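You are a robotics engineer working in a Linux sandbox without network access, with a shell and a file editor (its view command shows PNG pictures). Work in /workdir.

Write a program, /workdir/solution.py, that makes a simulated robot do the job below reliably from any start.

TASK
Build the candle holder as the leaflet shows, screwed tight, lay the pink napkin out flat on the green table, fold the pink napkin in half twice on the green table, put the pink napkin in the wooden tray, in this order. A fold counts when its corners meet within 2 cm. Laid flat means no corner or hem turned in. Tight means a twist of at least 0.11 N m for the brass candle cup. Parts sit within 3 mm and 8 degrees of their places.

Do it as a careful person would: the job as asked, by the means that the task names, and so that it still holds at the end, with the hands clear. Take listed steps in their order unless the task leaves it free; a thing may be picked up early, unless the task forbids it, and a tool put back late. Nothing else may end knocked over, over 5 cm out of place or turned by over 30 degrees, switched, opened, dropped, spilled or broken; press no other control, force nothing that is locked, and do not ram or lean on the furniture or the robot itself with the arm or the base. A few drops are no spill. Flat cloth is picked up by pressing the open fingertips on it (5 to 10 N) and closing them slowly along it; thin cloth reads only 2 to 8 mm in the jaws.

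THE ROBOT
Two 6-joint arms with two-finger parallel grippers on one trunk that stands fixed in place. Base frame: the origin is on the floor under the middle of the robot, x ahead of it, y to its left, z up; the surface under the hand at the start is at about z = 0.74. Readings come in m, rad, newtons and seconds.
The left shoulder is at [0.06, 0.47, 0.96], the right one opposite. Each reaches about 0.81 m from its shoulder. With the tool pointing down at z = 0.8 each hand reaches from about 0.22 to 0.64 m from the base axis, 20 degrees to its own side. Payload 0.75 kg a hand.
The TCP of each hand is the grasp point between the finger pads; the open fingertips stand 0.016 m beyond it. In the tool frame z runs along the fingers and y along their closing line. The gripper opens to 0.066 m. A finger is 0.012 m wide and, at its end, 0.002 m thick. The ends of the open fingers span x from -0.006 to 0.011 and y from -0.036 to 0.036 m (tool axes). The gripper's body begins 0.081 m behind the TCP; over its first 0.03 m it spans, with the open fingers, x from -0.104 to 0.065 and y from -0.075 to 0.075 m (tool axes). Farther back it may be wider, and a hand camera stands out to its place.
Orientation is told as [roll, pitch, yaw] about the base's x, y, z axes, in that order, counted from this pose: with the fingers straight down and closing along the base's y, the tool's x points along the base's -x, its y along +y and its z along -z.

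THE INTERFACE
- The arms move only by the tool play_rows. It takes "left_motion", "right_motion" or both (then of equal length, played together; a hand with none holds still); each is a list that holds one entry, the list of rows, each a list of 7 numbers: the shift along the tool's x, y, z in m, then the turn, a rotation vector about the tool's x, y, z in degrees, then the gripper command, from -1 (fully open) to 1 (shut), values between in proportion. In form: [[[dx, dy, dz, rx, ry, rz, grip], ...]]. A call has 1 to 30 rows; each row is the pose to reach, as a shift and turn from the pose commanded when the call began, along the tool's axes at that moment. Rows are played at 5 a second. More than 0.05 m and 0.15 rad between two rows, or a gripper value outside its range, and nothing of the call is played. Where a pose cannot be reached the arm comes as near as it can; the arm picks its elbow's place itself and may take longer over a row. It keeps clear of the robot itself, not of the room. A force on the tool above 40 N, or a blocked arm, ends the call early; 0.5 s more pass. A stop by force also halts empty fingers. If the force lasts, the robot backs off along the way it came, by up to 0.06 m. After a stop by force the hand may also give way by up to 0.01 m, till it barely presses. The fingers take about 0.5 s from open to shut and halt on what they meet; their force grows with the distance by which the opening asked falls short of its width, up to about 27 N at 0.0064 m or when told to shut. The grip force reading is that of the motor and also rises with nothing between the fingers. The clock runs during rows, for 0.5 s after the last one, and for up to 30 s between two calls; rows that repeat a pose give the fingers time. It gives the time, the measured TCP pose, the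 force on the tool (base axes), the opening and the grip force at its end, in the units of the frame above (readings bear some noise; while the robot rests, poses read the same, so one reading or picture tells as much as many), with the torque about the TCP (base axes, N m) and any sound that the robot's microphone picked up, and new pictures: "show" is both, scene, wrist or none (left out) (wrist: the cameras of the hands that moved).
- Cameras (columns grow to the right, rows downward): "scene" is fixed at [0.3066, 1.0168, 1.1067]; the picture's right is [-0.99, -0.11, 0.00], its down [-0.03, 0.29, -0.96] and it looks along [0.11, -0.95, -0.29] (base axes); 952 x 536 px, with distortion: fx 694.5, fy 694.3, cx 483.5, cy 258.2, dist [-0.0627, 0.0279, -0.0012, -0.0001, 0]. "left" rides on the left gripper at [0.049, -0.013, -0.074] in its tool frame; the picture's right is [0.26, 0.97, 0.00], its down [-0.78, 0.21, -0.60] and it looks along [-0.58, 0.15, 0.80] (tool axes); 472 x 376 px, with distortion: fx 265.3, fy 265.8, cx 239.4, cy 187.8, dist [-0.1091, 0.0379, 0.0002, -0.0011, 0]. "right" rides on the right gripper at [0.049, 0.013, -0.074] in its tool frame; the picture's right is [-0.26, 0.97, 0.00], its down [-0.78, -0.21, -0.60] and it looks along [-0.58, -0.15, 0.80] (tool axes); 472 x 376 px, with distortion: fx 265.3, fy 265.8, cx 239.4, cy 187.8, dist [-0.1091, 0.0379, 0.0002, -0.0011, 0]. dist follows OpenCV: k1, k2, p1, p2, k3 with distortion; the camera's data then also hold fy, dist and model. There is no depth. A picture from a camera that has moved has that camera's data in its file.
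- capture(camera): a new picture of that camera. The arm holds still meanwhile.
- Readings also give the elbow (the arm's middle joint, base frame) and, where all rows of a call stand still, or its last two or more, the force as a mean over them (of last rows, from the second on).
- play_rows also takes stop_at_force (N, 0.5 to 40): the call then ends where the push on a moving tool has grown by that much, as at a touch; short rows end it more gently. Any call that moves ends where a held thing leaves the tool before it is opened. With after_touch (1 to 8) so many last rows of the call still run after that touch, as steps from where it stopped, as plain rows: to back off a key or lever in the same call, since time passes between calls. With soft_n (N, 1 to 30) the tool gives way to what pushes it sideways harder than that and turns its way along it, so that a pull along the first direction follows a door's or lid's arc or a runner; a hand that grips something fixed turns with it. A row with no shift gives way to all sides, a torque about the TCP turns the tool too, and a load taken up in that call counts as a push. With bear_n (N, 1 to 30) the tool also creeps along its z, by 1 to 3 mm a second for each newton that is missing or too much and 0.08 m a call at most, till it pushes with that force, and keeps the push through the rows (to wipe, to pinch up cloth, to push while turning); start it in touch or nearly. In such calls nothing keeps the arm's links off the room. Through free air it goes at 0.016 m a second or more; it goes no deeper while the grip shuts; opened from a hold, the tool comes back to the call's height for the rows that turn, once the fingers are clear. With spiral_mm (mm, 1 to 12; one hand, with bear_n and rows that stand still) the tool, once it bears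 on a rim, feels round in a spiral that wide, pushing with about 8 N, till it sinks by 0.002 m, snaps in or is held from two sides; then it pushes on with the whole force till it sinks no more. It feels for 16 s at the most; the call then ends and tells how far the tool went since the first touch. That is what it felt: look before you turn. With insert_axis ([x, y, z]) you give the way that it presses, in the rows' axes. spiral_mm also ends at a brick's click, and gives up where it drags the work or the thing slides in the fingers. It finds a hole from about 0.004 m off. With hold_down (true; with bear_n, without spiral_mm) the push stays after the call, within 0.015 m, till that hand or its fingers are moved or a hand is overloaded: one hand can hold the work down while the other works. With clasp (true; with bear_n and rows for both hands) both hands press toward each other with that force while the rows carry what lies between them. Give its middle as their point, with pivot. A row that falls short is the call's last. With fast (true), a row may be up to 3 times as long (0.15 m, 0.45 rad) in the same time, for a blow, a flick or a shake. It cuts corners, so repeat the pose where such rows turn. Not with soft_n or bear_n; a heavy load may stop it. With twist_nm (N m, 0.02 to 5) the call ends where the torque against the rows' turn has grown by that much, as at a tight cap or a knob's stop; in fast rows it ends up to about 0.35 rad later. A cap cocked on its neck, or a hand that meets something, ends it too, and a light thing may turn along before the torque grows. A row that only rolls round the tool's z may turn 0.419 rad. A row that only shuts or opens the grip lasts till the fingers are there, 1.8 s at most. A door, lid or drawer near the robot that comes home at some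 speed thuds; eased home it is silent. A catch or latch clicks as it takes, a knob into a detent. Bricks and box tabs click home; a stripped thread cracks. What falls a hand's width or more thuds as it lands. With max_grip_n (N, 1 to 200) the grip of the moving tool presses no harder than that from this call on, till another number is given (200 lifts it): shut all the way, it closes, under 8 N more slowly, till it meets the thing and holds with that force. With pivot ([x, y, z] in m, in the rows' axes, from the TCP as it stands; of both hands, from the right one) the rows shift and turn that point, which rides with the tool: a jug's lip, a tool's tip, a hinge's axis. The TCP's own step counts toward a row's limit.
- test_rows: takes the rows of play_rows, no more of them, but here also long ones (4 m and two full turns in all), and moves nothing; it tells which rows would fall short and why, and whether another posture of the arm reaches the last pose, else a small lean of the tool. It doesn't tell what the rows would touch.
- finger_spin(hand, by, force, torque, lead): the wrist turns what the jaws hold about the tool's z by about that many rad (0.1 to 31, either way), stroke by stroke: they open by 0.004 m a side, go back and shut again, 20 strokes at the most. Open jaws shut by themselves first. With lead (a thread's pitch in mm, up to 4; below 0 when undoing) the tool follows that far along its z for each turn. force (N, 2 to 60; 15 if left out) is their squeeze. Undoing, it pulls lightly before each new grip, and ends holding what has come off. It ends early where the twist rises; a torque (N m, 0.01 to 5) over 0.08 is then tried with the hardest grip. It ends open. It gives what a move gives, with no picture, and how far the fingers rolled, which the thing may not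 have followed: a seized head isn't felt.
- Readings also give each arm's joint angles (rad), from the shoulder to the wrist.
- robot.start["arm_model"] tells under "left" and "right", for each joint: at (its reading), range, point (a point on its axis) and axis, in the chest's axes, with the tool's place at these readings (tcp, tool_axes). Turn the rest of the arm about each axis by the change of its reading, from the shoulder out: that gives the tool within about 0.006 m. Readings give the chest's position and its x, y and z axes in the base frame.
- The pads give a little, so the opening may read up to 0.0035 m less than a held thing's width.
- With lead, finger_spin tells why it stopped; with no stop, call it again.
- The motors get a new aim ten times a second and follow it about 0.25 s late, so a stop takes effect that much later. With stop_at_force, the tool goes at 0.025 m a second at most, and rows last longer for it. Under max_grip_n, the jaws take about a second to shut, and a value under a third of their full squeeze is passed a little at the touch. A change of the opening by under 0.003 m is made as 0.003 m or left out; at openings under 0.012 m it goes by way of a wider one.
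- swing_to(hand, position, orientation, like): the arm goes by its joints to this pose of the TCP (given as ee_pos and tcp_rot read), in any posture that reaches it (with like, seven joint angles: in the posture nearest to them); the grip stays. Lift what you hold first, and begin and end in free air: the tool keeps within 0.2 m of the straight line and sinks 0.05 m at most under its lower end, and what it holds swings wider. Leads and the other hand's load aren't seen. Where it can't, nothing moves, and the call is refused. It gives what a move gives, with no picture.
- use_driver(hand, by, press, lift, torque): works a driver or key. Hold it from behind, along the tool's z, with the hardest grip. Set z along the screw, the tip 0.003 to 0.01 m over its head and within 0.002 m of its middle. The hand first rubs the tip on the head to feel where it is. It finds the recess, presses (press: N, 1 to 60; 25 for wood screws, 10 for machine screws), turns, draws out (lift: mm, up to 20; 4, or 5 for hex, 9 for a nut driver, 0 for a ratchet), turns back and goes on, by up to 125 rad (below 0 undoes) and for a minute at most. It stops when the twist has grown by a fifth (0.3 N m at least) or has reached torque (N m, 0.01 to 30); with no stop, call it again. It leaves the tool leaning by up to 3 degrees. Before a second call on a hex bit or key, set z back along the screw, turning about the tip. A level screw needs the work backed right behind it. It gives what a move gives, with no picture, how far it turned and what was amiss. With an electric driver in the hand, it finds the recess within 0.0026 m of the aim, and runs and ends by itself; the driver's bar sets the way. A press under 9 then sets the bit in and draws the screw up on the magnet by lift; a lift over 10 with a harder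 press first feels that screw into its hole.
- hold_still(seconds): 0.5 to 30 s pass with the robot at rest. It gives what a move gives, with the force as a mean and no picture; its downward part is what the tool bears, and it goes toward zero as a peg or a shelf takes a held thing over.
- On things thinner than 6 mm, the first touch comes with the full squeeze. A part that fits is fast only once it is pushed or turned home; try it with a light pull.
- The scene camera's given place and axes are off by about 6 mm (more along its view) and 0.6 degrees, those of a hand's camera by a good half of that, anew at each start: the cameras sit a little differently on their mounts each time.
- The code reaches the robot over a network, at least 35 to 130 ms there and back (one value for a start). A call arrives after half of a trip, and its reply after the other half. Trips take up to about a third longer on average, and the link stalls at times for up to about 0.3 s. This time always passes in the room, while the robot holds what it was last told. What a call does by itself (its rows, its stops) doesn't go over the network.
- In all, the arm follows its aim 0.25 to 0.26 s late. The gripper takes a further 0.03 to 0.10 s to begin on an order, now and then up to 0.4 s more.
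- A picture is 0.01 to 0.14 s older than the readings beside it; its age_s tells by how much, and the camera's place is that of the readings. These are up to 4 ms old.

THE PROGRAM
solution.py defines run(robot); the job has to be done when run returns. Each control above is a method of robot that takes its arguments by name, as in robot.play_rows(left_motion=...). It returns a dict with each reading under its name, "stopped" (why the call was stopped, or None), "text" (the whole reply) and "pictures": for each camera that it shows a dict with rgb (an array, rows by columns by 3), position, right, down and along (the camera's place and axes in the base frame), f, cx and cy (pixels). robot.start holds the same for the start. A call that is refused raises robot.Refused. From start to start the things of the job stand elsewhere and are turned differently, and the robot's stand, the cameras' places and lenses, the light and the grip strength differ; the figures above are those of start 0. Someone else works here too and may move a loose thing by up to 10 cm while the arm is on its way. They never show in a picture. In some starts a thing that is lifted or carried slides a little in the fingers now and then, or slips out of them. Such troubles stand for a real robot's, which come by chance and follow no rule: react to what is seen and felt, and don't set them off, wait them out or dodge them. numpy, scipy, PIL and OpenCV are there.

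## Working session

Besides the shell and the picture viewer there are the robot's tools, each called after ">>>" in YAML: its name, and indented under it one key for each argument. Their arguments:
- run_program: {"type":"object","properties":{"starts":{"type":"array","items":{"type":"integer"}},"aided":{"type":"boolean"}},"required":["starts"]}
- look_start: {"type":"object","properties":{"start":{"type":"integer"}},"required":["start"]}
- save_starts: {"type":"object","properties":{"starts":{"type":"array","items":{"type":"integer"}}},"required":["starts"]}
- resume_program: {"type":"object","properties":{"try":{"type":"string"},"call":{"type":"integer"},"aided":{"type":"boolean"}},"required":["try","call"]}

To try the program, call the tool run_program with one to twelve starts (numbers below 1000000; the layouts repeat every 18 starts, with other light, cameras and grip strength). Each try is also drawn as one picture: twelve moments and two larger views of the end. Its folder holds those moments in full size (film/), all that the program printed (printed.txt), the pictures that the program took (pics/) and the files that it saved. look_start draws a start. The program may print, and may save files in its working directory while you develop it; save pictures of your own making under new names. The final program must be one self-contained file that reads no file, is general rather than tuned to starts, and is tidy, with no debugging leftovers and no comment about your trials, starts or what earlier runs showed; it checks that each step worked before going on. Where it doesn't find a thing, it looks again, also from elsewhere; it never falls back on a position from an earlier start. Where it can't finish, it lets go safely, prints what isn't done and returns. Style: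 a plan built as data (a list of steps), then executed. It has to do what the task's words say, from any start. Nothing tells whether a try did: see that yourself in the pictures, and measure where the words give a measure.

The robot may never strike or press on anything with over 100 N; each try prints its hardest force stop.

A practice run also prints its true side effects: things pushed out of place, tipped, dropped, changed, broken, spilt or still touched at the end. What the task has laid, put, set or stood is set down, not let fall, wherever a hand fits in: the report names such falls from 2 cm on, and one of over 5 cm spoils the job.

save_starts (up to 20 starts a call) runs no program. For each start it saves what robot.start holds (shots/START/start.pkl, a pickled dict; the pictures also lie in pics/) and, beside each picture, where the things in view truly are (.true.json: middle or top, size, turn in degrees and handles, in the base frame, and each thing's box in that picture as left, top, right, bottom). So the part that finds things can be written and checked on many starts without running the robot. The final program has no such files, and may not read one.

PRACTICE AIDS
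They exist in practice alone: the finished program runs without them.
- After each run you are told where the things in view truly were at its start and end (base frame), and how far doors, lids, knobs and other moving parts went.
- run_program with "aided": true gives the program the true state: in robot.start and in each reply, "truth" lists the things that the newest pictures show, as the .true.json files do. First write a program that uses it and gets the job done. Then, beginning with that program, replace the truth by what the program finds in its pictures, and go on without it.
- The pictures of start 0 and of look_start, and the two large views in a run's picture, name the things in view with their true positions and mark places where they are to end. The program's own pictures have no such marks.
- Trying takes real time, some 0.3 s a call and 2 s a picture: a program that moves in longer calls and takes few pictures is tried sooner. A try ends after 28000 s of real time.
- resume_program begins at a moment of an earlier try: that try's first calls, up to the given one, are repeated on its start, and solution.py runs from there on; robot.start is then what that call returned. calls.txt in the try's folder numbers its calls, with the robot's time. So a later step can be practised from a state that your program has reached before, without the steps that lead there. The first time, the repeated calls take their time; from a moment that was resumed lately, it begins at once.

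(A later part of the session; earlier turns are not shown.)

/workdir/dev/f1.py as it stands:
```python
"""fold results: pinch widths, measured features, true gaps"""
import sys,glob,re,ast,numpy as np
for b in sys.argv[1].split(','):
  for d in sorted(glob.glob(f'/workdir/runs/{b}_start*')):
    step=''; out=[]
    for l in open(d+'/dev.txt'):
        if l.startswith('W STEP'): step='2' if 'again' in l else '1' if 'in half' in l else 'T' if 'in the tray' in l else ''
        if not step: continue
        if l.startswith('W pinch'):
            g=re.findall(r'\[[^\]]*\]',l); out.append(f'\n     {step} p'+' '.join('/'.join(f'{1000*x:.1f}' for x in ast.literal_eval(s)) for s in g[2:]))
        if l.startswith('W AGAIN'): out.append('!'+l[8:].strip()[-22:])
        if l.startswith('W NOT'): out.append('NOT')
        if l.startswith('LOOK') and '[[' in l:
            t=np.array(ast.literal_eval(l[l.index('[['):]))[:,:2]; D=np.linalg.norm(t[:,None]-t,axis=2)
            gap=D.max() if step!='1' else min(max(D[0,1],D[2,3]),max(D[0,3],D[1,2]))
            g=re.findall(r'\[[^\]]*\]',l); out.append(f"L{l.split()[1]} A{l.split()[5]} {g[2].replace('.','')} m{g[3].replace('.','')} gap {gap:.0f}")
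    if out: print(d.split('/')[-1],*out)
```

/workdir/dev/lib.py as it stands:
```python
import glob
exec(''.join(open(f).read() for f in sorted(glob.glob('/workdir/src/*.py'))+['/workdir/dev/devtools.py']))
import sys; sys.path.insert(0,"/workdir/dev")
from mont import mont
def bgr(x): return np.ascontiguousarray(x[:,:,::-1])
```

>>> run_program:
  starts: [4,22,40,58,76,94,112,130,11,29,47,1]
  aided: true

```text
start 4: the program ran to its end; ended at 197 s after 116 calls; force stops 0; side effects: none; picture: runs/052_start4/film.png
truly, at the start (base frame, m): birch foot middle [0.448, 0.24, 0.769], turned 80.0 degrees; teal leaf collar middle [0.333, 0.472, 0.746], turned 74.0 degrees; red berry ring middle [0.464, 0.46, 0.746], turned 24.0 degrees; brass drip dish middle [0.306, 0.241, 0.745], turned 159.0 degrees; short red candle middle [0.473, 0.379, 0.777], turned -174.0 degrees; brass candle cup middle [0.539, 0.205, 0.755], turned -31.0 degrees; pink napkin middle [0.377, 0.057, 0.755], its own corners [[0.406, 0.096, 0.741], [0.459, 0.038, 0.744], [0.405, -0.079, 0.741], [0.29, 0.142, 0.741]], 33% lying open; green table top [0.555, 0.05, 0.74], turned -90.0 degrees; wooden tray top [0.514, -0.271, 0.745], turned -104.0 degrees; wooden tray middle [0.514, -0.271, 0.754], turned -104.0 degrees; candle holder leaflet middle [0.766, 0.241, 0.873], turned -82.0 degrees
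truly, at the end (base frame, m): birch foot middle [0.451, 0.355, 0.769], turned 77.0 degrees; teal leaf collar middle [0.333, 0.472, 0.746], turned 74.0 degrees; red berry ring middle [0.464, 0.46, 0.746], turned 24.0 degrees; brass drip dish middle [0.311, 0.332, 0.745], turned 152.0 degrees; short red candle middle [0.479, 0.405, 0.777], turned 167.0 degrees; brass candle cup middle [0.542, 0.318, 0.755], turned -30.0 degrees; pink napkin middle [0.443, -0.003, 0.75], its own corners [[0.528, -0.017, 0.741], [0.564, 0.009, 0.741], [0.503, -0.081, 0.741], [0.492, -0.063, 0.741]], 30% lying open; green table top [0.555, 0.05, 0.74], turned -90.0 degrees; wooden tray top [0.514, -0.271, 0.745], turned -104.0 degrees; wooden tray middle [0.514, -0.271, 0.754], turned -104.0 degrees; candle holder leaflet middle [0.766, 0.241, 0.873], turned -82.0 degrees; twine roll middle [0.385, -0.55, 0.759], turned -90.0 degrees
truly, parts that move: brown mailer left inner wall turns from 90 (shut) to 0 (open) degrees: -0 at the start, -0 to -0 on the way, -0 at the end; light switch rocker turns from -7 (shut) to 7 (open) degrees: 7 at the start, 7 to 7 on the way, 7 at the end; brown mailer left outer wall turns from 90 (shut) to 0 (open) degrees: -0 at the start, -0 to -0 on the way, -0 at the end; brown mailer left front ear turns from 90 (shut) to 0 (open) degrees: -0 at the start, -0 to -0 on the way, -0 at the end; brown mailer left back ear turns from 90 (shut) to 0 (open) degrees: 0 at the start, 0 to 0 on the way, 0 at the end
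left: ['late'] rt 554

start 22: the program ran to its end; ended at 201 s after 116 calls; force stops 0; side effects: none; picture: runs/052_start22/film.png
truly, at the start (base frame, m): birch foot middle [0.448, 0.241, 0.769], turned 80.0 degrees; teal leaf collar middle [0.333, 0.473, 0.746], turned 74.0 degrees; red berry ring middle [0.464, 0.46, 0.746], turned 24.0 degrees; brass drip dish middle [0.306, 0.242, 0.745], turned 159.0 degrees; short red candle middle [0.473, 0.379, 0.777], turned -174.0 degrees; brass candle cup middle [0.539, 0.205, 0.755], turned -31.0 degrees; pink napkin middle [0.377, 0.057, 0.755], its own corners [[0.406, 0.096, 0.741], [0.459, 0.039, 0.744], [0.405, -0.079, 0.741], [0.29, 0.142, 0.741]], 33% lying open; green table top [0.555, 0.05, 0.74], turned -90.0 degrees; wooden tray top [0.515, -0.271, 0.745], turned -104.0 degrees; wooden tray middle [0.515, -0.271, 0.754], turned -104.0 degrees
truly, at the end (base frame, m): birch foot middle [0.452, 0.353, 0.769], turned 79.0 degrees; teal leaf collar middle [0.333, 0.473, 0.746], turned 74.0 degrees; red berry ring middle [0.464, 0.46, 0.746], turned 24.0 degrees; brass drip dish middle [0.311, 0.332, 0.745], turned 153.0 degrees; short red candle middle [0.478, 0.404, 0.777], turned 168.0 degrees; brass candle cup middle [0.545, 0.319, 0.755], turned -35.0 degrees; pink napkin middle [0.449, 0.003, 0.749], its own corners [[0.553, -0.022, 0.741], [0.575, 0.014, 0.741], [0.444, -0.073, 0.774], [0.487, -0.039, 0.741]], 29% lying open; green table top [0.555, 0.05, 0.74], turned -90.0 degrees; wooden tray top [0.515, -0.271, 0.745], turned -104.0 degrees; wooden tray middle [0.515, -0.271, 0.754], turned -104.0 degrees; candle holder leaflet middle [0.766, 0.241, 0.873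], turned -82.0 degrees; twine roll middle [0.385, -0.55, 0.759], turned -90.0 degrees
truly, parts that move: brown mailer left inner wall turns from 90 (shut) to 0 (open) degrees: -0 at the start, -0 to -0 on the way, -0 at the end; brown mailer left wall top turns from 90 (shut) to 0 (open) degrees: -0 at the start, -0 to -0 on the way, -0 at the end; brown mailer left outer wall turns from 90 (shut) to 0 (open) degrees: -0 at the start, -0 to -0 on the way, -0 at the end; brown mailer left back ear turns from 90 (shut) to 0 (open) degrees: 0 at the start, 0 to 0 on the way, 0 at the end; brown mailer left front ear turns from 90 (shut) to 0 (open) degrees: -0 at the start, -0 to -0 on the way, -0 at the end; light switch rocker turns from -7 (shut) to 7 (open) degrees: 7 at the start, 7 to 7 on the way, 7 at the end
left: ['late'] rt 592

start 40: the program ran to its end; ended at 195 s after 106 calls; force stops 0; side effects: none; picture: runs/052_start40/film.png
truly, at the start (base frame, m): birch foot middle [0.448, 0.24, 0.769], turned 80.0 degrees; teal leaf collar middle [0.333, 0.472, 0.746], turned 74.0 degrees; red berry ring middle [0.464, 0.46, 0.746], turned 24.0 degrees; brass drip dish middle [0.306, 0.241, 0.745], turned 159.0 degrees; short red candle middle [0.473, 0.379, 0.777], turned -174.0 degrees; brass candle cup middle [0.539, 0.205, 0.755], turned -31.0 degrees; pink napkin middle [0.377, 0.057, 0.755], its own corners [[0.406, 0.096, 0.741], [0.459, 0.038, 0.744], [0.405, -0.079, 0.741], [0.29, 0.142, 0.741]], 33% lying open; green table top [0.555, 0.05, 0.74], turned -90.0 degrees; wooden tray top [0.514, -0.271, 0.745], turned -104.0 degrees; wooden tray middle [0.514, -0.271, 0.754], turned -104.0 degrees
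truly, at the end (base frame, m): birch foot middle [0.452, 0.352, 0.769], turned 80.0 degrees; teal leaf collar middle [0.333, 0.472, 0.746], turned 74.0 degrees; red berry ring middle [0.464, 0.46, 0.746], turned 24.0 degrees; brass drip dish middle [0.31, 0.334, 0.745], turned 154.0 degrees; short red candle middle [0.478, 0.403, 0.777], turned 172.0 degrees; brass candle cup middle [0.544, 0.318, 0.755], turned -32.0 degrees; pink napkin middle [0.45, 0.003, 0.743], its own corners [[0.54, -0.038, 0.741], [0.559, -0.006, 0.743], [0.558, -0.032, 0.741], [0.552, -0.04, 0.741]], 28% lying open; green table top [0.555, 0.05, 0.74], turned -90.0 degrees; wooden tray top [0.514, -0.271, 0.745], turned -104.0 degrees; wooden tray middle [0.514, -0.271, 0.754], turned -104.0 degrees; candle holder leaflet middle [0.766, 0.241, 0.873], turned -82.0 degrees; twine roll middle [0.385, -0.55, 0.759], turned -90.0 degrees
truly, parts that move: light switch rocker turns from -7 (shut) to 7 (open) degrees: 7 at the start, 7 to 7 on the way, 7 at the end; brown mailer left inner wall turns from 90 (shut) to 0 (open) degrees: -0 at the start, -0 to -0 on the way, -0 at the end; brown mailer left outer wall turns from 90 (shut) to 0 (open) degrees: -0 at the start, -0 to -0 on the way, -0 at the end; brown mailer left front ear turns from 90 (shut) to 0 (open) degrees: -0 at the start, -0 to -0 on the way, -0 at the end; brown mailer left back ear turns from 90 (shut) to 0 (open) degrees: 0 at the start, 0 to 0 on the way, 0 at the end
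left: ['late'] rt 571

start 58: the program ran to its end; ended at 191 s after 106 calls; force stops 0; side effects: none; picture: runs/052_start58/film.png
truly, at the start (base frame, m): birch foot middle [0.448, 0.24, 0.769], turned 80.0 degrees; teal leaf collar middle [0.333, 0.472, 0.746], turned 74.0 degrees; red berry ring middle [0.464, 0.46, 0.746], turned 24.0 degrees; brass drip dish middle [0.306, 0.241, 0.745], turned 159.0 degrees; short red candle middle [0.473, 0.379, 0.777], turned -174.0 degrees; brass candle cup middle [0.539, 0.205, 0.755], turned -31.0 degrees; pink napkin middle [0.377, 0.057, 0.755], its own corners [[0.406, 0.096, 0.741], [0.459, 0.038, 0.744], [0.405, -0.079, 0.741], [0.29, 0.142, 0.741]], 33% lying open; green table top [0.555, 0.05, 0.74], turned -90.0 degrees; wooden tray top [0.514, -0.271, 0.745], turned -104.0 degrees; candle holder leaflet middle [0.766, 0.241, 0.873], turned -82.0 degrees
truly, at the end (base frame, m): birch foot middle [0.451, 0.353, 0.769], turned 74.0 degrees; teal leaf collar middle [0.333, 0.472, 0.746], turned 74.0 degrees; red berry ring middle [0.464, 0.46, 0.746], turned 24.0 degrees; brass drip dish middle [0.309, 0.331, 0.745], turned 153.0 degrees; short red candle middle [0.479, 0.403, 0.777], turned 166.0 degrees; brass candle cup middle [0.542, 0.32, 0.755], turned -24.0 degrees; pink napkin middle [0.436, -0.022, 0.754], its own corners [[0.497, -0.016, 0.741], [0.51, -0.088, 0.741], [0.521, -0.077, 0.755], [0.477, -0.021, 0.744]], 18% lying open; green table top [0.555, 0.05, 0.74], turned -90.0 degrees; wooden tray top [0.514, -0.271, 0.745], turned -104.0 degrees; wooden tray middle [0.514, -0.271, 0.754], turned -104.0 degrees; candle holder leaflet middle [0.766, 0.241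, 0.873], turned -82.0 degrees; twine roll middle [0.385, -0.55, 0.759], turned -90.0 degrees
truly, parts that move: light switch rocker turns from -7 (shut) to 7 (open) degrees: 7 at the start, 7 to 7 on the way, 7 at the end; brown mailer left inner wall turns from 90 (shut) to 0 (open) degrees: -0 at the start, -0 to -0 on the way, -0 at the end; brown mailer left outer wall turns from 90 (shut) to 0 (open) degrees: -0 at the start, -0 to -0 on the way, -0 at the end; brown mailer left front ear turns from 90 (shut) to 0 (open) degrees: -0 at the start, -0 to -0 on the way, -0 at the end; brown mailer left back ear turns from 90 (shut) to 0 (open) degrees: 0 at the start, 0 to 0 on the way, 0 at the end
left: ['late'] rt 520

start 76: the program ran to its end; ended at 186 s after 106 calls; force stops 0; side effects: none; picture: runs/052_start76/film.png
truly, at the start (base frame, m): birch foot middle [0.448, 0.24, 0.769], turned 80.0 degrees; teal leaf collar middle [0.333, 0.472, 0.746], turned 74.0 degrees; red berry ring middle [0.464, 0.46, 0.746], turned 24.0 degrees; brass drip dish middle [0.306, 0.241, 0.745], turned 159.0 degrees; short red candle middle [0.473, 0.379, 0.777], turned -174.0 degrees; brass candle cup middle [0.539, 0.205, 0.755], turned -31.0 degrees; pink napkin middle [0.377, 0.057, 0.755], its own corners [[0.406, 0.096, 0.741], [0.459, 0.038, 0.744], [0.405, -0.079, 0.741], [0.29, 0.142, 0.741]], 33% lying open; green table top [0.555, 0.05, 0.74], turned -90.0 degrees; wooden tray top [0.514, -0.271, 0.745], turned -104.0 degrees
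truly, at the end (base frame, m): birch foot middle [0.45, 0.352, 0.769], turned 76.0 degrees; teal leaf collar middle [0.333, 0.472, 0.746], turned 74.0 degrees; red berry ring middle [0.464, 0.46, 0.746], turned 24.0 degrees; brass drip dish middle [0.309, 0.333, 0.745], turned 152.0 degrees; short red candle middle [0.478, 0.401, 0.777], turned 166.0 degrees; brass candle cup middle [0.544, 0.32, 0.755], turned -33.0 degrees; pink napkin middle [0.458, 0.011, 0.744], its own corners [[0.564, -0.001, 0.741], [0.572, 0.031, 0.741], [0.517, -0.062, 0.741], [0.498, -0.044, 0.741]], 30% lying open; green table top [0.555, 0.05, 0.74], turned -90.0 degrees; wooden tray top [0.514, -0.271, 0.745], turned -104.0 degrees; wooden tray middle [0.514, -0.271, 0.754], turned -104.0 degrees; candle holder leaflet middle [0.766, 0.241, 0.873], turned -82.0 degrees; twine roll middle [0.385, -0.55, 0.759], turned -90.0 degrees
truly, parts that move: light switch rocker turns from -7 (shut) to 7 (open) degrees: 7 at the start, 7 to 7 on the way, 7 at the end; brown mailer left inner wall turns from 90 (shut) to 0 (open) degrees: -0 at the start, -0 to -0 on the way, -0 at the end; brown mailer left outer wall turns from 90 (shut) to 0 (open) degrees: -0 at the start, -0 to -0 on the way, -0 at the end; brown mailer left front ear turns from 90 (shut) to 0 (open) degrees: -0 at the start, -0 to -0 on the way, -0 at the end; brown mailer left back ear turns from 90 (shut) to 0 (open) degrees: 0 at the start, 0 to 0 on the way, 0 at the end
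left: ['late'] rt 555

start 94: the program ran to its end; ended at 234 s after 133 calls; force stops 0; side effects: none; picture: runs/052_start94/film.png
truly, at the start (base frame, m): birch foot middle [0.448, 0.241, 0.769], turned 80.0 degrees; teal leaf collar middle [0.333, 0.473, 0.746], turned 74.0 degrees; red berry ring middle [0.464, 0.46, 0.746], turned 24.0 degrees; brass drip dish middle [0.306, 0.242, 0.745], turned 159.0 degrees; short red candle middle [0.473, 0.379, 0.777], turned -174.0 degrees; brass candle cup middle [0.539, 0.205, 0.755], turned -31.0 degrees; pink napkin middle [0.377, 0.057, 0.755], its own corners [[0.406, 0.096, 0.741], [0.459, 0.039, 0.744], [0.405, -0.079, 0.741], [0.29, 0.142, 0.741]], 33% lying open; green table top [0.555, 0.05, 0.74], turned -90.0 degrees; wooden tray top [0.515, -0.271, 0.745], turned -104.0 degrees; wooden tray middle [0.515, -0.271, 0.754], turned -104.0 degrees; candle holder leaflet middle [0.766, 0.241, 0.873], turned -82.0 degrees
truly, at the end (base frame, m): birch foot middle [0.453, 0.351, 0.769], turned 79.0 degrees; teal leaf collar middle [0.333, 0.473, 0.746], turned 74.0 degrees; red berry ring middle [0.464, 0.46, 0.746], turned 24.0 degrees; brass drip dish middle [0.312, 0.331, 0.745], turned 153.0 degrees; short red candle middle [0.478, 0.403, 0.777], turned 177.0 degrees; brass candle cup middle [0.544, 0.321, 0.755], turned -30.0 degrees; pink napkin middle [0.419, -0.036, 0.755], its own corners [[0.468, -0.062, 0.741], [0.495, -0.1, 0.75], [0.433, -0.13, 0.741], [0.475, -0.056, 0.741]], 24% lying open; green table top [0.555, 0.05, 0.74], turned -90.0 degrees; wooden tray top [0.514, -0.272, 0.745], turned -104.0 degrees; wooden tray middle [0.514, -0.272, 0.754],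 turned -104.0 degrees; candle holder leaflet middle [0.766, 0.241, 0.873], turned -82.0 degrees; twine roll middle [0.385, -0.55, 0.759], turned -90.0 degrees
truly, parts that move: brown mailer left inner wall turns from 90 (shut) to 0 (open) degrees: -0 at the start, -0 to -0 on the way, -0 at the end; brown mailer left outer wall turns from 90 (shut) to 0 (open) degrees: -0 at the start, -0 to -0 on the way, -0 at the end; brown mailer left front ear turns from 90 (shut) to 0 (open) degrees: -0 at the start, -0 to -0 on the way, -0 at the end; brown mailer left back ear turns from 90 (shut) to 0 (open) degrees: 0 at the start, 0 to 0 on the way, 0 at the end
left: ['late'] rt 612

start 112: the program ran to its end; ended at 206 s after 116 calls; force stops 0; side effects: none; picture: runs/052_start112/film.png
truly, at the start (base frame, m): birch foot middle [0.448, 0.24, 0.769], turned 80.0 degrees; teal leaf collar middle [0.333, 0.472, 0.746], turned 74.0 degrees; red berry ring middle [0.464, 0.46, 0.746], turned 24.0 degrees; brass drip dish middle [0.306, 0.241, 0.745], turned 159.0 degrees; short red candle middle [0.473, 0.379, 0.777], turned -174.0 degrees; brass candle cup middle [0.539, 0.205, 0.755], turned -31.0 degrees; pink napkin middle [0.377, 0.057, 0.755], its own corners [[0.406, 0.096, 0.741], [0.459, 0.038, 0.744], [0.405, -0.079, 0.741], [0.29, 0.142, 0.741]], 33% lying open; green table top [0.555, 0.05, 0.74], turned -90.0 degrees; wooden tray top [0.514, -0.271, 0.745], turned -104.0 degrees; wooden tray middle [0.514, -0.271, 0.754], turned -104.0 degrees
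truly, at the end (base frame, m): birch foot middle [0.449, 0.355, 0.769], turned 78.0 degrees; teal leaf collar middle [0.333, 0.472, 0.746], turned 74.0 degrees; red berry ring middle [0.464, 0.46, 0.746], turned 24.0 degrees; brass drip dish middle [0.311, 0.332, 0.745], turned 152.0 degrees; short red candle middle [0.48, 0.404, 0.777], turned 174.0 degrees; brass candle cup middle [0.543, 0.318, 0.755], turned -57.0 degrees; pink napkin middle [0.471, 0.031, 0.744], its own corners [[0.572, 0.023, 0.741], [0.577, 0.025, 0.745], [0.581, 0.007, 0.741], [0.577, 0.013, 0.741]], 27% lying open; green table top [0.555, 0.05, 0.74], turned -90.0 degrees; wooden tray top [0.514, -0.271, 0.745], turned -104.0 degrees; wooden tray middle [0.514, -0.271, 0.754], turned -104.0 degrees; candle holder leaflet middle [0.766, 0.241, 0.873], turned -82.0 degrees
truly, parts that move: brown mailer left front ear turns from 90 (shut) to 0 (open) degrees: -0 at the start, -0 to -0 on the way, -0 at the end; brown mailer left back ear turns from 90 (shut) to 0 (open) degrees: 0 at the start, 0 to 0 on the way, 0 at the end; brown mailer left inner wall turns from 90 (shut) to 0 (open) degrees: -0 at the start, -0 to -0 on the way, -0 at the end; brown mailer left wall top turns from 90 (shut) to 0 (open) degrees: -0 at the start, -0 to -0 on the way, -0 at the end; brown mailer left outer wall turns from 90 (shut) to 0 (open) degrees: -0 at the start, -0 to -0 on the way, -0 at the end; light switch rocker turns from -7 (shut) to 7 (open) degrees: 7 at the start, 7 to 7 on the way, 7 at the end
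left: ['late'] rt 569

start 130: the program ran to its end; ended at 203 s after 106 calls; force stops 0; side effects: none; picture: runs/052_start130/film.png
truly, at the start (base frame, m): birch foot middle [0.448, 0.24, 0.769], turned 80.0 degrees; teal leaf collar middle [0.333, 0.472, 0.746], turned 74.0 degrees; red berry ring middle [0.464, 0.46, 0.746], turned 24.0 degrees; brass drip dish middle [0.306, 0.241, 0.745], turned 159.0 degrees; short red candle middle [0.473, 0.379, 0.777], turned -174.0 degrees; brass candle cup middle [0.539, 0.205, 0.755], turned -31.0 degrees; pink napkin middle [0.377, 0.057, 0.755], its own corners [[0.406, 0.096, 0.741], [0.459, 0.038, 0.744], [0.405, -0.079, 0.741], [0.29, 0.142, 0.741]], 33% lying open; green table top [0.555, 0.05, 0.74], turned -90.0 degrees; wooden tray top [0.514, -0.271, 0.745], turned -104.0 degrees; wooden tray middle [0.514, -0.271, 0.754], turned -104.0 degrees; candle holder leaflet middle [0.766, 0.241, 0.873], turned -82.0 degrees
truly, at the end (base frame, m): birch foot middle [0.45, 0.354, 0.769], turned 79.0 degrees; teal leaf collar middle [0.333, 0.472, 0.746], turned 74.0 degrees; red berry ring middle [0.464, 0.46, 0.746], turned 24.0 degrees; brass drip dish middle [0.297, 0.338, 0.745], turned 165.0 degrees; short red candle middle [0.478, 0.404, 0.777], turned 173.0 degrees; brass candle cup middle [0.544, 0.319, 0.755], turned -31.0 degrees; pink napkin middle [0.438, -0.01, 0.749], its own corners [[0.541, -0.019, 0.741], [0.556, -0.011, 0.741], [0.5, -0.082, 0.743], [0.485, -0.053, 0.741]], 28% lying open; green table top [0.555, 0.05, 0.74], turned -90.0 degrees; wooden tray top [0.514, -0.271, 0.745], turned -104.0 degrees; wooden tray middle [0.514, -0.271, 0.754],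 turned -104.0 degrees; candle holder leaflet middle [0.766, 0.241, 0.873], turned -82.0 degrees; twine roll middle [0.385, -0.55, 0.759], turned -90.0 degrees
truly, parts that move: brown mailer left inner wall turns from 90 (shut) to 0 (open) degrees: -0 at the start, -0 to -0 on the way, -0 at the end; brown mailer left outer wall turns from 90 (shut) to 0 (open) degrees: -0 at the start, -0 to -0 on the way, -0 at the end; brown mailer left front ear turns from 90 (shut) to 0 (open) degrees: -0 at the start, -0 to -0 on the way, -0 at the end; brown mailer left back ear turns from 90 (shut) to 0 (open) degrees: 0 at the start, 0 to 0 on the way, 0 at the end; light switch rocker turns from -7 (shut) to 7 (open) degrees: 7 at the start, 7 to 7 on the way, 7 at the end
left: ['late'] rt 596

start 11: the program ran to its end; ended at 299 s after 167 calls; force stops 0; side effects: none; picture: runs/052_start11/film.png
truly, at the start (base frame, m): birch foot middle [0.439, 0.361, 0.769], turned 174.0 degrees; teal leaf collar middle [0.303, 0.368, 0.746], turned 88.0 degrees; red berry ring middle [0.379, 0.206, 0.746], turned 72.0 degrees; brass drip dish middle [0.559, 0.246, 0.745], turned 171.0 degrees; short red candle middle [0.303, 0.463, 0.777], turned 33.0 degrees; brass candle cup middle [0.573, 0.148, 0.755], turned 120.0 degrees; pink napkin middle [0.395, 0.024, 0.756], its own corners [[0.436, 0.031, 0.741], [0.473, -0.026, 0.748], [0.392, -0.087, 0.741], [0.309, 0.135, 0.741]], 31% lying open; green table top [0.555, 0.0, 0.74], turned -90.0 degrees; wooden tray top [0.422, -0.355, 0.745], turned -86.0 degrees; wooden tray middle [0.422, -0.355, 0.754], turned -86.0 degrees
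truly, at the end (base frame, m): birch foot middle [0.45, 0.373, 0.769], turned 168.0 degrees; teal leaf collar middle [0.303, 0.368, 0.746], turned 88.0 degrees; red berry ring middle [0.381, 0.34, 0.746], turned 54.0 degrees; brass drip dish middle [0.556, 0.358, 0.745], turned -170.0 degrees; short red candle middle [0.303, 0.463, 0.777], turned 33.0 degrees; brass candle cup middle [0.576, 0.32, 0.755], turned 131.0 degrees; pink napkin middle [0.45, 0.04, 0.744], its own corners [[0.552, 0.013, 0.741], [0.558, 0.053, 0.741], [0.56, 0.035, 0.741], [0.535, 0.017, 0.753]], 28% lying open; green table top [0.555, 0.0, 0.74], turned -90.0 degrees; wooden tray top [0.422, -0.355, 0.745], turned -86.0 degrees; wooden tray middle [0.422, -0.355, 0.754], turned -86.0 degrees; candle holder leaflet middle [0.766, 0.185, 0.873], turned -84.0 degrees
truly, parts that move: brown mailer left inner wall turns from 90 (shut) to 0 (open) degrees: -0 at the start, -0 to -0 on the way, -0 at the end; brown mailer left outer wall turns from 90 (shut) to 0 (open) degrees: -0 at the start, -0 to -0 on the way, -0 at the end; brown mailer left front ear turns from 90 (shut) to 0 (open) degrees: -0 at the start, -0 to -0 on the way, -0 at the end; light switch rocker turns from -7 (shut) to 7 (open) degrees: 7 at the start, 7 to 7 on the way, 7 at the end
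lay the napkin out flat: the fingers have not got the napkin
left: ['late'] rt 823

start 29: the program ran to its end; ended at 220 s after 128 calls; force stops 0; side effects: none; picture: runs/052_start29/film.png
truly, at the start (base frame, m): birch foot middle [0.439, 0.361, 0.769], turned 174.0 degrees; teal leaf collar middle [0.303, 0.368, 0.746], turned 88.0 degrees; red berry ring middle [0.379, 0.206, 0.746], turned 72.0 degrees; brass drip dish middle [0.559, 0.246, 0.745], turned 171.0 degrees; short red candle middle [0.303, 0.463, 0.777], turned 33.0 degrees; brass candle cup middle [0.573, 0.148, 0.755], turned 120.0 degrees; pink napkin middle [0.395, 0.024, 0.756], its own corners [[0.436, 0.031, 0.741], [0.473, -0.026, 0.748], [0.392, -0.087, 0.741], [0.309, 0.135, 0.741]], 31% lying open; green table top [0.555, 0.0, 0.74], turned -90.0 degrees; wooden tray top [0.422, -0.355, 0.745], turned -86.0 degrees; wooden tray middle [0.422, -0.355, 0.754], turned -86.0 degrees
truly, at the end (base frame, m): birch foot middle [0.451, 0.373, 0.769], turned 168.0 degrees; teal leaf collar middle [0.303, 0.368, 0.746], turned 88.0 degrees; red berry ring middle [0.381, 0.338, 0.746], turned 80.0 degrees; brass drip dish middle [0.548, 0.349, 0.745], turned -174.0 degrees; short red candle middle [0.303, 0.463, 0.777], turned 33.0 degrees; brass candle cup middle [0.581, 0.324, 0.755], turned 132.0 degrees; pink napkin middle [0.438, -0.007, 0.749], its own corners [[0.446, 0.001, 0.741], [0.511, -0.077, 0.741], [0.479, -0.088, 0.741], [0.452, -0.003, 0.74]], 24% lying open; green table top [0.555, 0.0, 0.74], turned -90.0 degrees; wooden tray top [0.422, -0.355, 0.745], turned -86.0 degrees; wooden tray middle [0.422, -0.355, 0.754], turned -86.0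 degrees; candle holder leaflet middle [0.766, 0.185, 0.873], turned -84.0 degrees
truly, parts that move: light switch rocker turns from -7 (shut) to 7 (open) degrees: 7 at the start, 7 to 7 on the way, 7 at the end; brown mailer left inner wall turns from 90 (shut) to 0 (open) degrees: -0 at the start, -0 to -0 on the way, -0 at the end; brown mailer left outer wall turns from 90 (shut) to 0 (open) degrees: -0 at the start, -0 to -0 on the way, -0 at the end; brown mailer left front ear turns from 90 (shut) to 0 (open) degrees: -0 at the start, -0 to -0 on the way, -0 at the end
left: ['late'] rt 582

start 47: the program ran to its end; ended at 268 s after 146 calls; force stops 0; side effects: none; picture: runs/052_start47/film.png
truly, at the start (base frame, m): birch foot middle [0.439, 0.361, 0.769], turned 174.0 degrees; teal leaf collar middle [0.303, 0.368, 0.746], turned 88.0 degrees; red berry ring middle [0.379, 0.206, 0.746], turned 72.0 degrees; brass drip dish middle [0.559, 0.246, 0.745], turned 171.0 degrees; short red candle middle [0.303, 0.463, 0.777], turned 33.0 degrees; brass candle cup middle [0.573, 0.148, 0.755], turned 120.0 degrees; pink napkin middle [0.395, 0.024, 0.756], its own corners [[0.436, 0.031, 0.741], [0.473, -0.026, 0.748], [0.392, -0.087, 0.741], [0.309, 0.135, 0.741]], 31% lying open; green table top [0.555, 0.0, 0.74], turned -90.0 degrees; wooden tray top [0.422, -0.355, 0.745], turned -86.0 degrees; wooden tray middle [0.422, -0.355, 0.754], turned -86.0 degrees; candle holder leaflet middle [0.766, 0.185, 0.873], turned -84.0 degrees
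truly, at the end (base frame, m): birch foot middle [0.451, 0.373, 0.769], turned 164.0 degrees; teal leaf collar middle [0.303, 0.368, 0.746], turned 88.0 degrees; red berry ring middle [0.382, 0.343, 0.746], turned 73.0 degrees; brass drip dish middle [0.552, 0.36, 0.745], turned -167.0 degrees; short red candle middle [0.303, 0.463, 0.777], turned 33.0 degrees; brass candle cup middle [0.573, 0.325, 0.755], turned 130.0 degrees; pink napkin middle [0.427, -0.016, 0.749], its own corners [[0.459, 0.0, 0.741], [0.459, 0.014, 0.74], [0.465, -0.07, 0.741], [0.47, -0.073, 0.741]], 23% lying open; green table top [0.555, 0.0, 0.74], turned -90.0 degrees; wooden tray top [0.422, -0.355, 0.745], turned -86.0 degrees; wooden tray middle [0.422, -0.355, 0.754], turned -86.0 degrees; candle holder leaflet middle [0.766, 0.185, 0.873], turned -84.0 degrees
truly, parts that move: brown mailer left inner wall turns from 90 (shut) to 0 (open) degrees: -0 at the start, -0 to -0 on the way, -0 at the end; brown mailer left outer wall turns from 90 (shut) to 0 (open) degrees: -0 at the start, -0 to -0 on the way, -0 at the end; brown mailer left front ear turns from 90 (shut) to 0 (open) degrees: -0 at the start, -0 to -0 on the way, -0 at the end; light switch rocker turns from -7 (shut) to 7 (open) degrees: 7 at the start, 7 to 7 on the way, 7 at the end
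left: ['late'] rt 753

start 1: the program ran to its end; ended at 204 s after 118 calls; force stops 0; side effects: none; picture: runs/052_start1/film.png
truly, at the start (base frame, m): birch foot middle [0.542, 0.143, 0.769], turned 163.0 degrees; teal leaf collar middle [0.351, 0.387, 0.746], turned -91.0 degrees; red berry ring middle [0.491, 0.278, 0.746], turned 121.0 degrees; brass drip dish middle [0.634, 0.396, 0.745], turned -95.0 degrees; short red candle middle [0.413, 0.245, 0.777], turned -22.0 degrees; brass candle cup middle [0.474, 0.417, 0.755], turned -81.0 degrees; pink napkin middle [0.471, -0.018, 0.754], its own corners [[0.505, 0.012, 0.741], [0.566, -0.045, 0.741], [0.505, -0.158, 0.741], [0.351, 0.044, 0.741]], 36% lying open; green table top [0.605, 0.0, 0.74], turned -90.0 degrees; wooden tray top [0.477, -0.329, 0.745], turned -88.0 degrees; wooden tray middle [0.477, -0.329, 0.754], turned -88.0 degrees
truly, at the end (base frame, m): birch foot middle [0.536, 0.36, 0.769], turned 173.0 degrees; teal leaf collar middle [0.351, 0.387, 0.746], turned -91.0 degrees; red berry ring middle [0.461, 0.363, 0.746], turned -163.0 degrees; brass drip dish middle [0.634, 0.396, 0.745], turned -95.0 degrees; short red candle middle [0.403, 0.321, 0.777], turned -5.0 degrees; brass candle cup middle [0.474, 0.417, 0.755], turned -81.0 degrees; pink napkin middle [0.45, 0.02, 0.75], its own corners [[0.553, 0.018, 0.741], [0.563, 0.038, 0.741], [0.511, -0.025, 0.741], [0.483, -0.005, 0.74]], 28% lying open; green table top [0.605, 0.0, 0.74], turned -90.0 degrees; wooden tray top [0.477, -0.329, 0.745], turned -88.0 degrees; wooden tray middle [0.477, -0.329, 0.754], turned -88.0 degrees; candle holder leaflet middle [0.798, 0.251, 0.873], turned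 -87.0 degrees
truly, parts that move: brown mailer left inner wall turns from 90 (shut) to 0 (open) degrees: -0 at the start, -0 to -0 on the way, -0 at the end; brown mailer left front ear turns from 90 (shut) to 0 (open) degrees: -0 at the start, -0 to -0 on the way, -0 at the end; brown mailer left outer wall turns from 90 (shut) to 0 (open) degrees: -0 at the start, -0 to -0 on the way, -0 at the end; light switch rocker turns from -7 (shut) to 7 (open) degrees: 7 at the start, 7 to 7 on the way, 7 at the end
left: ['late'] rt 603
```

```bash
cd /workdir && python3 dev/f1.py 052; python3 dev/f2.py 052; for s in 4 112 22 130 40 11 58 29 76 1 94 47; do echo == $s; grep -h 'W kind\|W scoop\|W lifted\|W let\|W leans\|W stagger' runs/052_start$s/dev.txt | cut -c1-220; grep -h 'W pinch' runs/052_start$s/dev.txt | tail -1; done
```

```text
052_start1 
     1 p2.4/2.4 2.1/2.1 L77 A0.506 [167 326] m[3 7 4 8] gap 10 
     2 p13.2/3.3 12.3/3.3 L118 A0.257 [175 173] m[ 1  4 18  5] gap 91
052_start11 
     1 p2.3/2.3 1.9/1.9 L126 A0.532 [173 332] m[5 3 5 9] gap 8 
     2 p2.7/3.0 2.7/3.0 L167 A0.267 [190 158] m[ 6  9 17  8] gap 43
052_start112 
     1 p2.2/2.4 1.9/1.9 L75 A0.505 [163 330] m[5 2 2 6] gap 4 
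     2 p3.8/1.6 2.7/1.6 L116 A0.268 [168 172] m[ 9  6 20  6] gap 18
052_start130 
     1 p2.1/2.1 1.8/1.8 L65 A0.491 [159 329] m[9 7 0 9] gap 7 
     2 p1.8/3.0 1.5/3.0 L106 A0.269 [188 182] m[ 5 10  7 12] gap 90
052_start22 
     1 p2.2/2.2 1.7/2.0 L75 A0.503 [161 332] m[4 5 2 9] gap 3 
     2 p2.2/2.5 2.2/2.5 L116 A0.288 [203 174] m[ 3 39  4 11] gap 157
052_start29 
     1 p2.1/2.1 1.8/1.8 L87 A0.495 [161 327] m[0 1 0 7] gap 5 
     2 p0.0/3.0 0.0/3.0 L128 A0.226 [167 157] m[ 7  1  6 14] gap 102
052_start4 
     1 p2.0/2.2 2.0/2.0 L75 A0.498 [160 331] m[7 7 1 7] gap 8 
     2 p2.0/3.2 2.0/3.2 L116 A0.294 [209 190] m[7 1 3 7] gap 109
052_start40 
     1 p1.8/2.3 1.8/1.8 L65 A0.5 [161 328] m[4 6 1 7] gap 6 
     2 p2.5/2.3 1.8/2.3 L106 A0.275 [178 174] m[ 4  4 18  8] gap 37
052_start47 
     1 p2.4/2.1 1.8/2.1 L114 A0.517 [166 329] m[6 2 4 5] gap 9 
     2 p0.3/2.1 0.3/2.1 L146 A0.215 [164 154] m[14 11 25 25] gap 88
052_start58 
     1 p2.1/2.3 2.1/1.9 L65 A0.498 [160 333] m[2 8 0 9] gap 10 
     2 p0.0/2.0 0.0/2.0 L106 A0.182 [180 153] m[31  4 17  5] gap 75
052_start76 
     1 p2.0/2.2 1.8/2.0 L65 A0.495 [160 328] m[6 6 2 8] gap 7 
     2 p2.0/2.5 1.8/2.5 L106 A0.302 [195 199] m[10 45  2  5] gap 108
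052_start94 
     1 p2.1/2.1 2.1/2.1 L92 A0.505 [162 335] m[ 4  2 18  9] gap 26 
     2 p0.0/3.8 0.0/3.8 L133 A0.228 [172 161] m[19 16 27 12] gap 85
052_start1 [0.0123, 0.0033] arm [157 159 165 161] hangz [ 1 18  1  1] along [ 14  -3   7 -19] across [-33  47  27 -42] z [1 1 1 0]
052_start11 [0.0027, 0.003] arm [160 163 162 154] hangz [44 22  1  4] along [-14   1  13   0] across [ 20  10 -10 -20] z [ 1  1  1 13]
052_start112 [0.0027, 0.0016] arm [165 162 157 159] hangz [ 8 23 16  8] along [10 -6 -8  3] across [-3  5  0 -2] z [1 5 1 1]
052_start130 [0.0015, 0.003] arm [167 165 154 152] hangz [ 1 17  7  1] along [23 -6 -8 -9] across [-39  46  29 -36] z [3 1 1 1]
052_start22 [0.0022, 0.0025] arm [162 164 157 158] hangz [ 1 39 10  1] along [-2 -4 14 -7] across [-83  74  37 -28] z [34  1  1  1]
052_start29 [0.0, 0.003] arm [166 161 158 155] hangz [1 1 2 1] along [ 41  52 -50 -43] across [-23   9   6   8] z [1 1 1 0]
052_start4 [0.002, 0.0032] arm [166 166 155 153] hangz [ 1 28  1  1] along [ 26 -17 -14   5] across [-39  61  17 -39] z [1 1 1 1]
052_start40 [0.0018, 0.0023] arm [169 165 154 153] hangz [ 5 31  1  1] along [  6 -16   1   9] across [  3  18 -15  -6] z [1 3 1 1]
052_start47 [0.0003, 0.0021] arm [167 166 154 153] hangz [1 0 1 1] along [ 31  36 -28 -39] across [-22 -20  17  25] z [1 1 1 0]
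052_start58 [0.0, 0.002] arm [165 163 154 153] hangz [1 1 1 1] along [ 33  36 -31 -38] across [  2 -13  15  -4] z [15  1  1  4]
052_start76 [0.0018, 0.0025] arm [167 166 153 153] hangz [33  1  1  1] along [-18  21   2  -5] across [ 58 -43  32 -47] z [1 1 1 1]
052_start94 [0.0, 0.0038] arm [167 172 158 150] hangz [1 1 2 1] along [ 26  17 -21 -22] across [ 16 -52  14  23] z [10  1  1  1]
== 4
W kind 0.052 0.007 0.04 0 False
W scoop [0.0118] [0.0109] [0.0108]
W lifted [0.0108] [[519, 218, 5], [563, -47, 1], [556, -61, 1], [505, 236, 1]]
W let [[518, 224, 6], [564, -50, 1], [555, -63, 1], [503, 240, 1]]
W stagger [17. 15.]
W pinch [0, 0] [0.002] [0.002, 0.0032] [0.002, 0.0032]
== 112
W kind 0.052 0.007 0.04 0 False
W scoop [0.0119] [0.0027] [0.0024]
W lifted [0.0024] [[513, 220, 3], [568, -39, 4], [569, -46, 1], [516, 219, 1]]
W let [[512, 233, 7], [568, -40, 3], [569, -47, 1], [515, 232, 1]]
W stagger [18.  9.]
W pinch [0, 0] [0.0038] [0.0038, 0.0016] [0.0027, 0.0016]
== 22
W kind 0.051 0.007 0.04 1 False
W scoop [0.0118] [0.0109] [0.0109]
W lifted [0.0109] [[512, 231, 1], [557, -44, 2], [557, -59, 1], [505, 243, 1]]
W let [[512, 237, 6], [558, -48, 2], [556, -61, 1], [504, 245, 1]]
W stagger [18. -2.]
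W pinch [0, 0] [0.0022] [0.0022, 0.0025] [0.0022, 0.0025]
== 130
W kind 0.051 0.007 0.04 1 False
W scoop [0.0117] [0.0111] [0.0111]
W lifted [0.0111] [[515, 221, 1], [560, -43, 1], [552, -63, 1], [503, 237, 1]]
W let [[517, 228, 4], [560, -44, 1], [552, -64, 1], [502, 240, 1]]
W stagger [24.  3.]
W pinch [0, 0] [0.0018] [0.0018, 0.003] [0.0015, 0.003]
== 40
W kind 0.06 0.009 0.04 0 False
W scoop [0.0124] [0.0115] [0.0115]
W lifted [0.0115] [[510, 230, 3], [559, -37, 4], [561, -50, 1], [511, 241, 1]]
W let [[510, 235, 5], [560, -44, 2], [561, -54, 1], [511, 243, 1]]
W stagger [19.  6.]
W pinch [0, 0] [0.0025] [0.0025, 0.0023] [0.0018, 0.0023]
== 11
W kind 0.06 0.009 0.04 0 False
W scoop [0.0125] [0.0027] [0.0023]
W lifted [0.0023] [[513, 224, 1], [560, -33, 2], [561, -43, 1], [511, 217, 1]]
W let [[511, 233, 1], [561, -42, 2], [561, -51, 3], [510, 227, 1]]
W stagger [19.  8.]
W pinch [0, 0] [0.0027] [0.0027, 0.003] [0.0027, 0.003]
== 58
W kind 0.036 0.008 0.035 0 False
W scoop [0.0108] [0.0019] [0.0019]
W lifted [0.0019] [[521, 232, 5], [562, -52, 1], [553, -59, 1], [504, 246, 1]]
W let [[520, 240, 9], [562, -54, 1], [553, -60, 1], [504, 246, 1]]
W stagger [21. 24.]
W pinch [0, 0] [0.0] [0.0, 0.002] [0.0, 0.002]
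== 29
W kind 0.036 0.008 0.035 0 False
W scoop [0.0117] [0.0048] [0.0042]
W lifted [0.0042] [[506, 243, 1], [559, -46, 2], [561, -52, 1], [508, 240, 1]]
W let [[504, 250, 1], [558, -54, 2], [560, -59, 1], [507, 247, 1]]
W stagger [19. 14.]
W pinch [0, 0] [0.0] [0.0, 0.003] [0.0, 0.003]
== 76
W kind 0.052 0.007 0.055 0 False
W scoop [0.012] [0.011] [0.011]
W lifted [0.011] [[521, 215, 3], [563, -31, 1], [553, -62, 1], [509, 240, 1]]
W let [[520, 220, 10], [562, -34, 1], [553, -62, 3], [508, 242, 1]]
W stagger [15. 14.]
W pinch [0, 0] [0.002] [0.002, 0.0025] [0.0018, 0.0025]
== 1
W kind 0.052 0.007 0.055 0 False
W scoop [0.0123] [0.003] [0.0027]
W lifted [0.0027] [[503, 224, 2], [565, -21, 2], [558, -31, 1], [506, 224, 1]]
W let [[502, 242, 5], [567, -35, 1], [559, -41, 1], [506, 238, 1]]
W stagger [24.  4.]
W pinch [0, 0] [0.0132] [0.0132, 0.0033] [0.0123, 0.0033]
== 94
W kind 0.051 0.007 0.05 1 False
W scoop [0.0112] [0.0021] [0.0021]
W lifted [0.0021] [[518, 193, 2], [538, -70, 2], [516, -93, 1], [515, 185, 1]]
W let [[519, 198, 1], [538, -70, 1], [516, -93, 1], [515, 192, 1]]
W stagger [-3. -2.]
W pinch [0, 0] [0.0] [0.0, 0.0038] [0.0, 0.0038]
== 47
W leans [[-0.0, -0.0, -0.0, -0.0, 0.1, 0.1, 0.1, 0.1, 0.2, 0.3, 0.3, 0.3, 0.1], [0.5, 0.5, 0.5, 0.4, 0.3, 0.3, 0.3, 0.3, 0.3, 0.4, 0.4, 0.6, 0.4]]
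W kind 0.051 0.007 0.05 1 True
W scoop [0.0115, 0.0119] [0.0024, 0.0024] [0.0021, 0.0021]
W lifted [0.0021, 0.0021] [[512, 201, 1], [516, 199, 3], [544, -47, 2], [551, -44, 1]]
W let [[512, 201, 1], [515, 199, 1], [543, -48, 2], [551, -45, 1]]
W stagger [17. -2.]
W pinch [0, 0] [0.0003] [0.0003, 0.0021] [0.0003, 0.0021]
```

```bash
cd /workdir && ls runs/052_start4/pics | tail -12; ls runs/052_start112/pics | tail -10; ls runs/052_start47/pics | tail -10; cat dev/n4.py | head -30
```

```text
122_left.json
122_left.png
123_scene.json
123_scene.png
126_scene.json
126_scene.png
128_scene.json
128_scene.png
134_left.json
134_left.png
135_right.json
135_right.png
124_scene.json
124_scene.png
127_scene.json
127_scene.png
129_scene.json
129_scene.png
135_left.json
135_left.png
136_right.json
136_right.png
158_scene.json
158_scene.png
161_scene.json
161_scene.png
163_scene.json
163_scene.png
169_left.json
169_left.png
170_right.json
170_right.png
"""crop around true corner k in chosen pictures: run k r n..."""
exec(open('/workdir/dev/lib.py').read())
L,b,V=logged_views('runs/'+sys.argv[1]); load_cal(b,sys.argv[1].split('start')[1],V); k=int(sys.argv[2]); r=int(sys.argv[3]); ns=[int(a) for a in sys.argv[4:]]; ims=[];names=[]
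for v in V:
    if v.n not in ns or 'pink napkin' not in v.truth: continue
    p=v.project(np.array(v.truth['pink napkin']['own_corners'][k])); z=240/r
    im=cv2.getRectSubPix(bgr(v.rgb),(2*r,2*r),tuple(map(float,p))); im=cv2.resize(im,(480,480),interpolation=cv2.INTER_CUBIC); cv2.circle(im,(240,240),2,(0,255,255),-1); ims.append(im); names.append(f'{v.n}{v.cam[0]}')
cv2.imwrite('v/a.png',mont(ims,3,1,names))
```

```bash
cd /workdir && cat > dev/m1.py <<'EOF'
import cv2,sys,glob,numpy as np
rows=[]
for s in sys.argv[2:]:
    fs=sorted(glob.glob(f'runs/{sys.argv[1]}_start{s}/pics/*_left.png'))
    ims=[cv2.imread(f) for f in fs[-4:-1]]
    for im,f in zip(ims,fs[-4:-1]): cv2.putText(im,s+' '+f.split('/')[-1],(5,20),0,0.6,(255,255,255),2)
    rows.append(np.hstack(ims))
cv2.imwrite('v/a.png',np.vstack(rows))
EOF
python3 dev/m1.py 052 4 112 40 1
```

```text
(no output)
```

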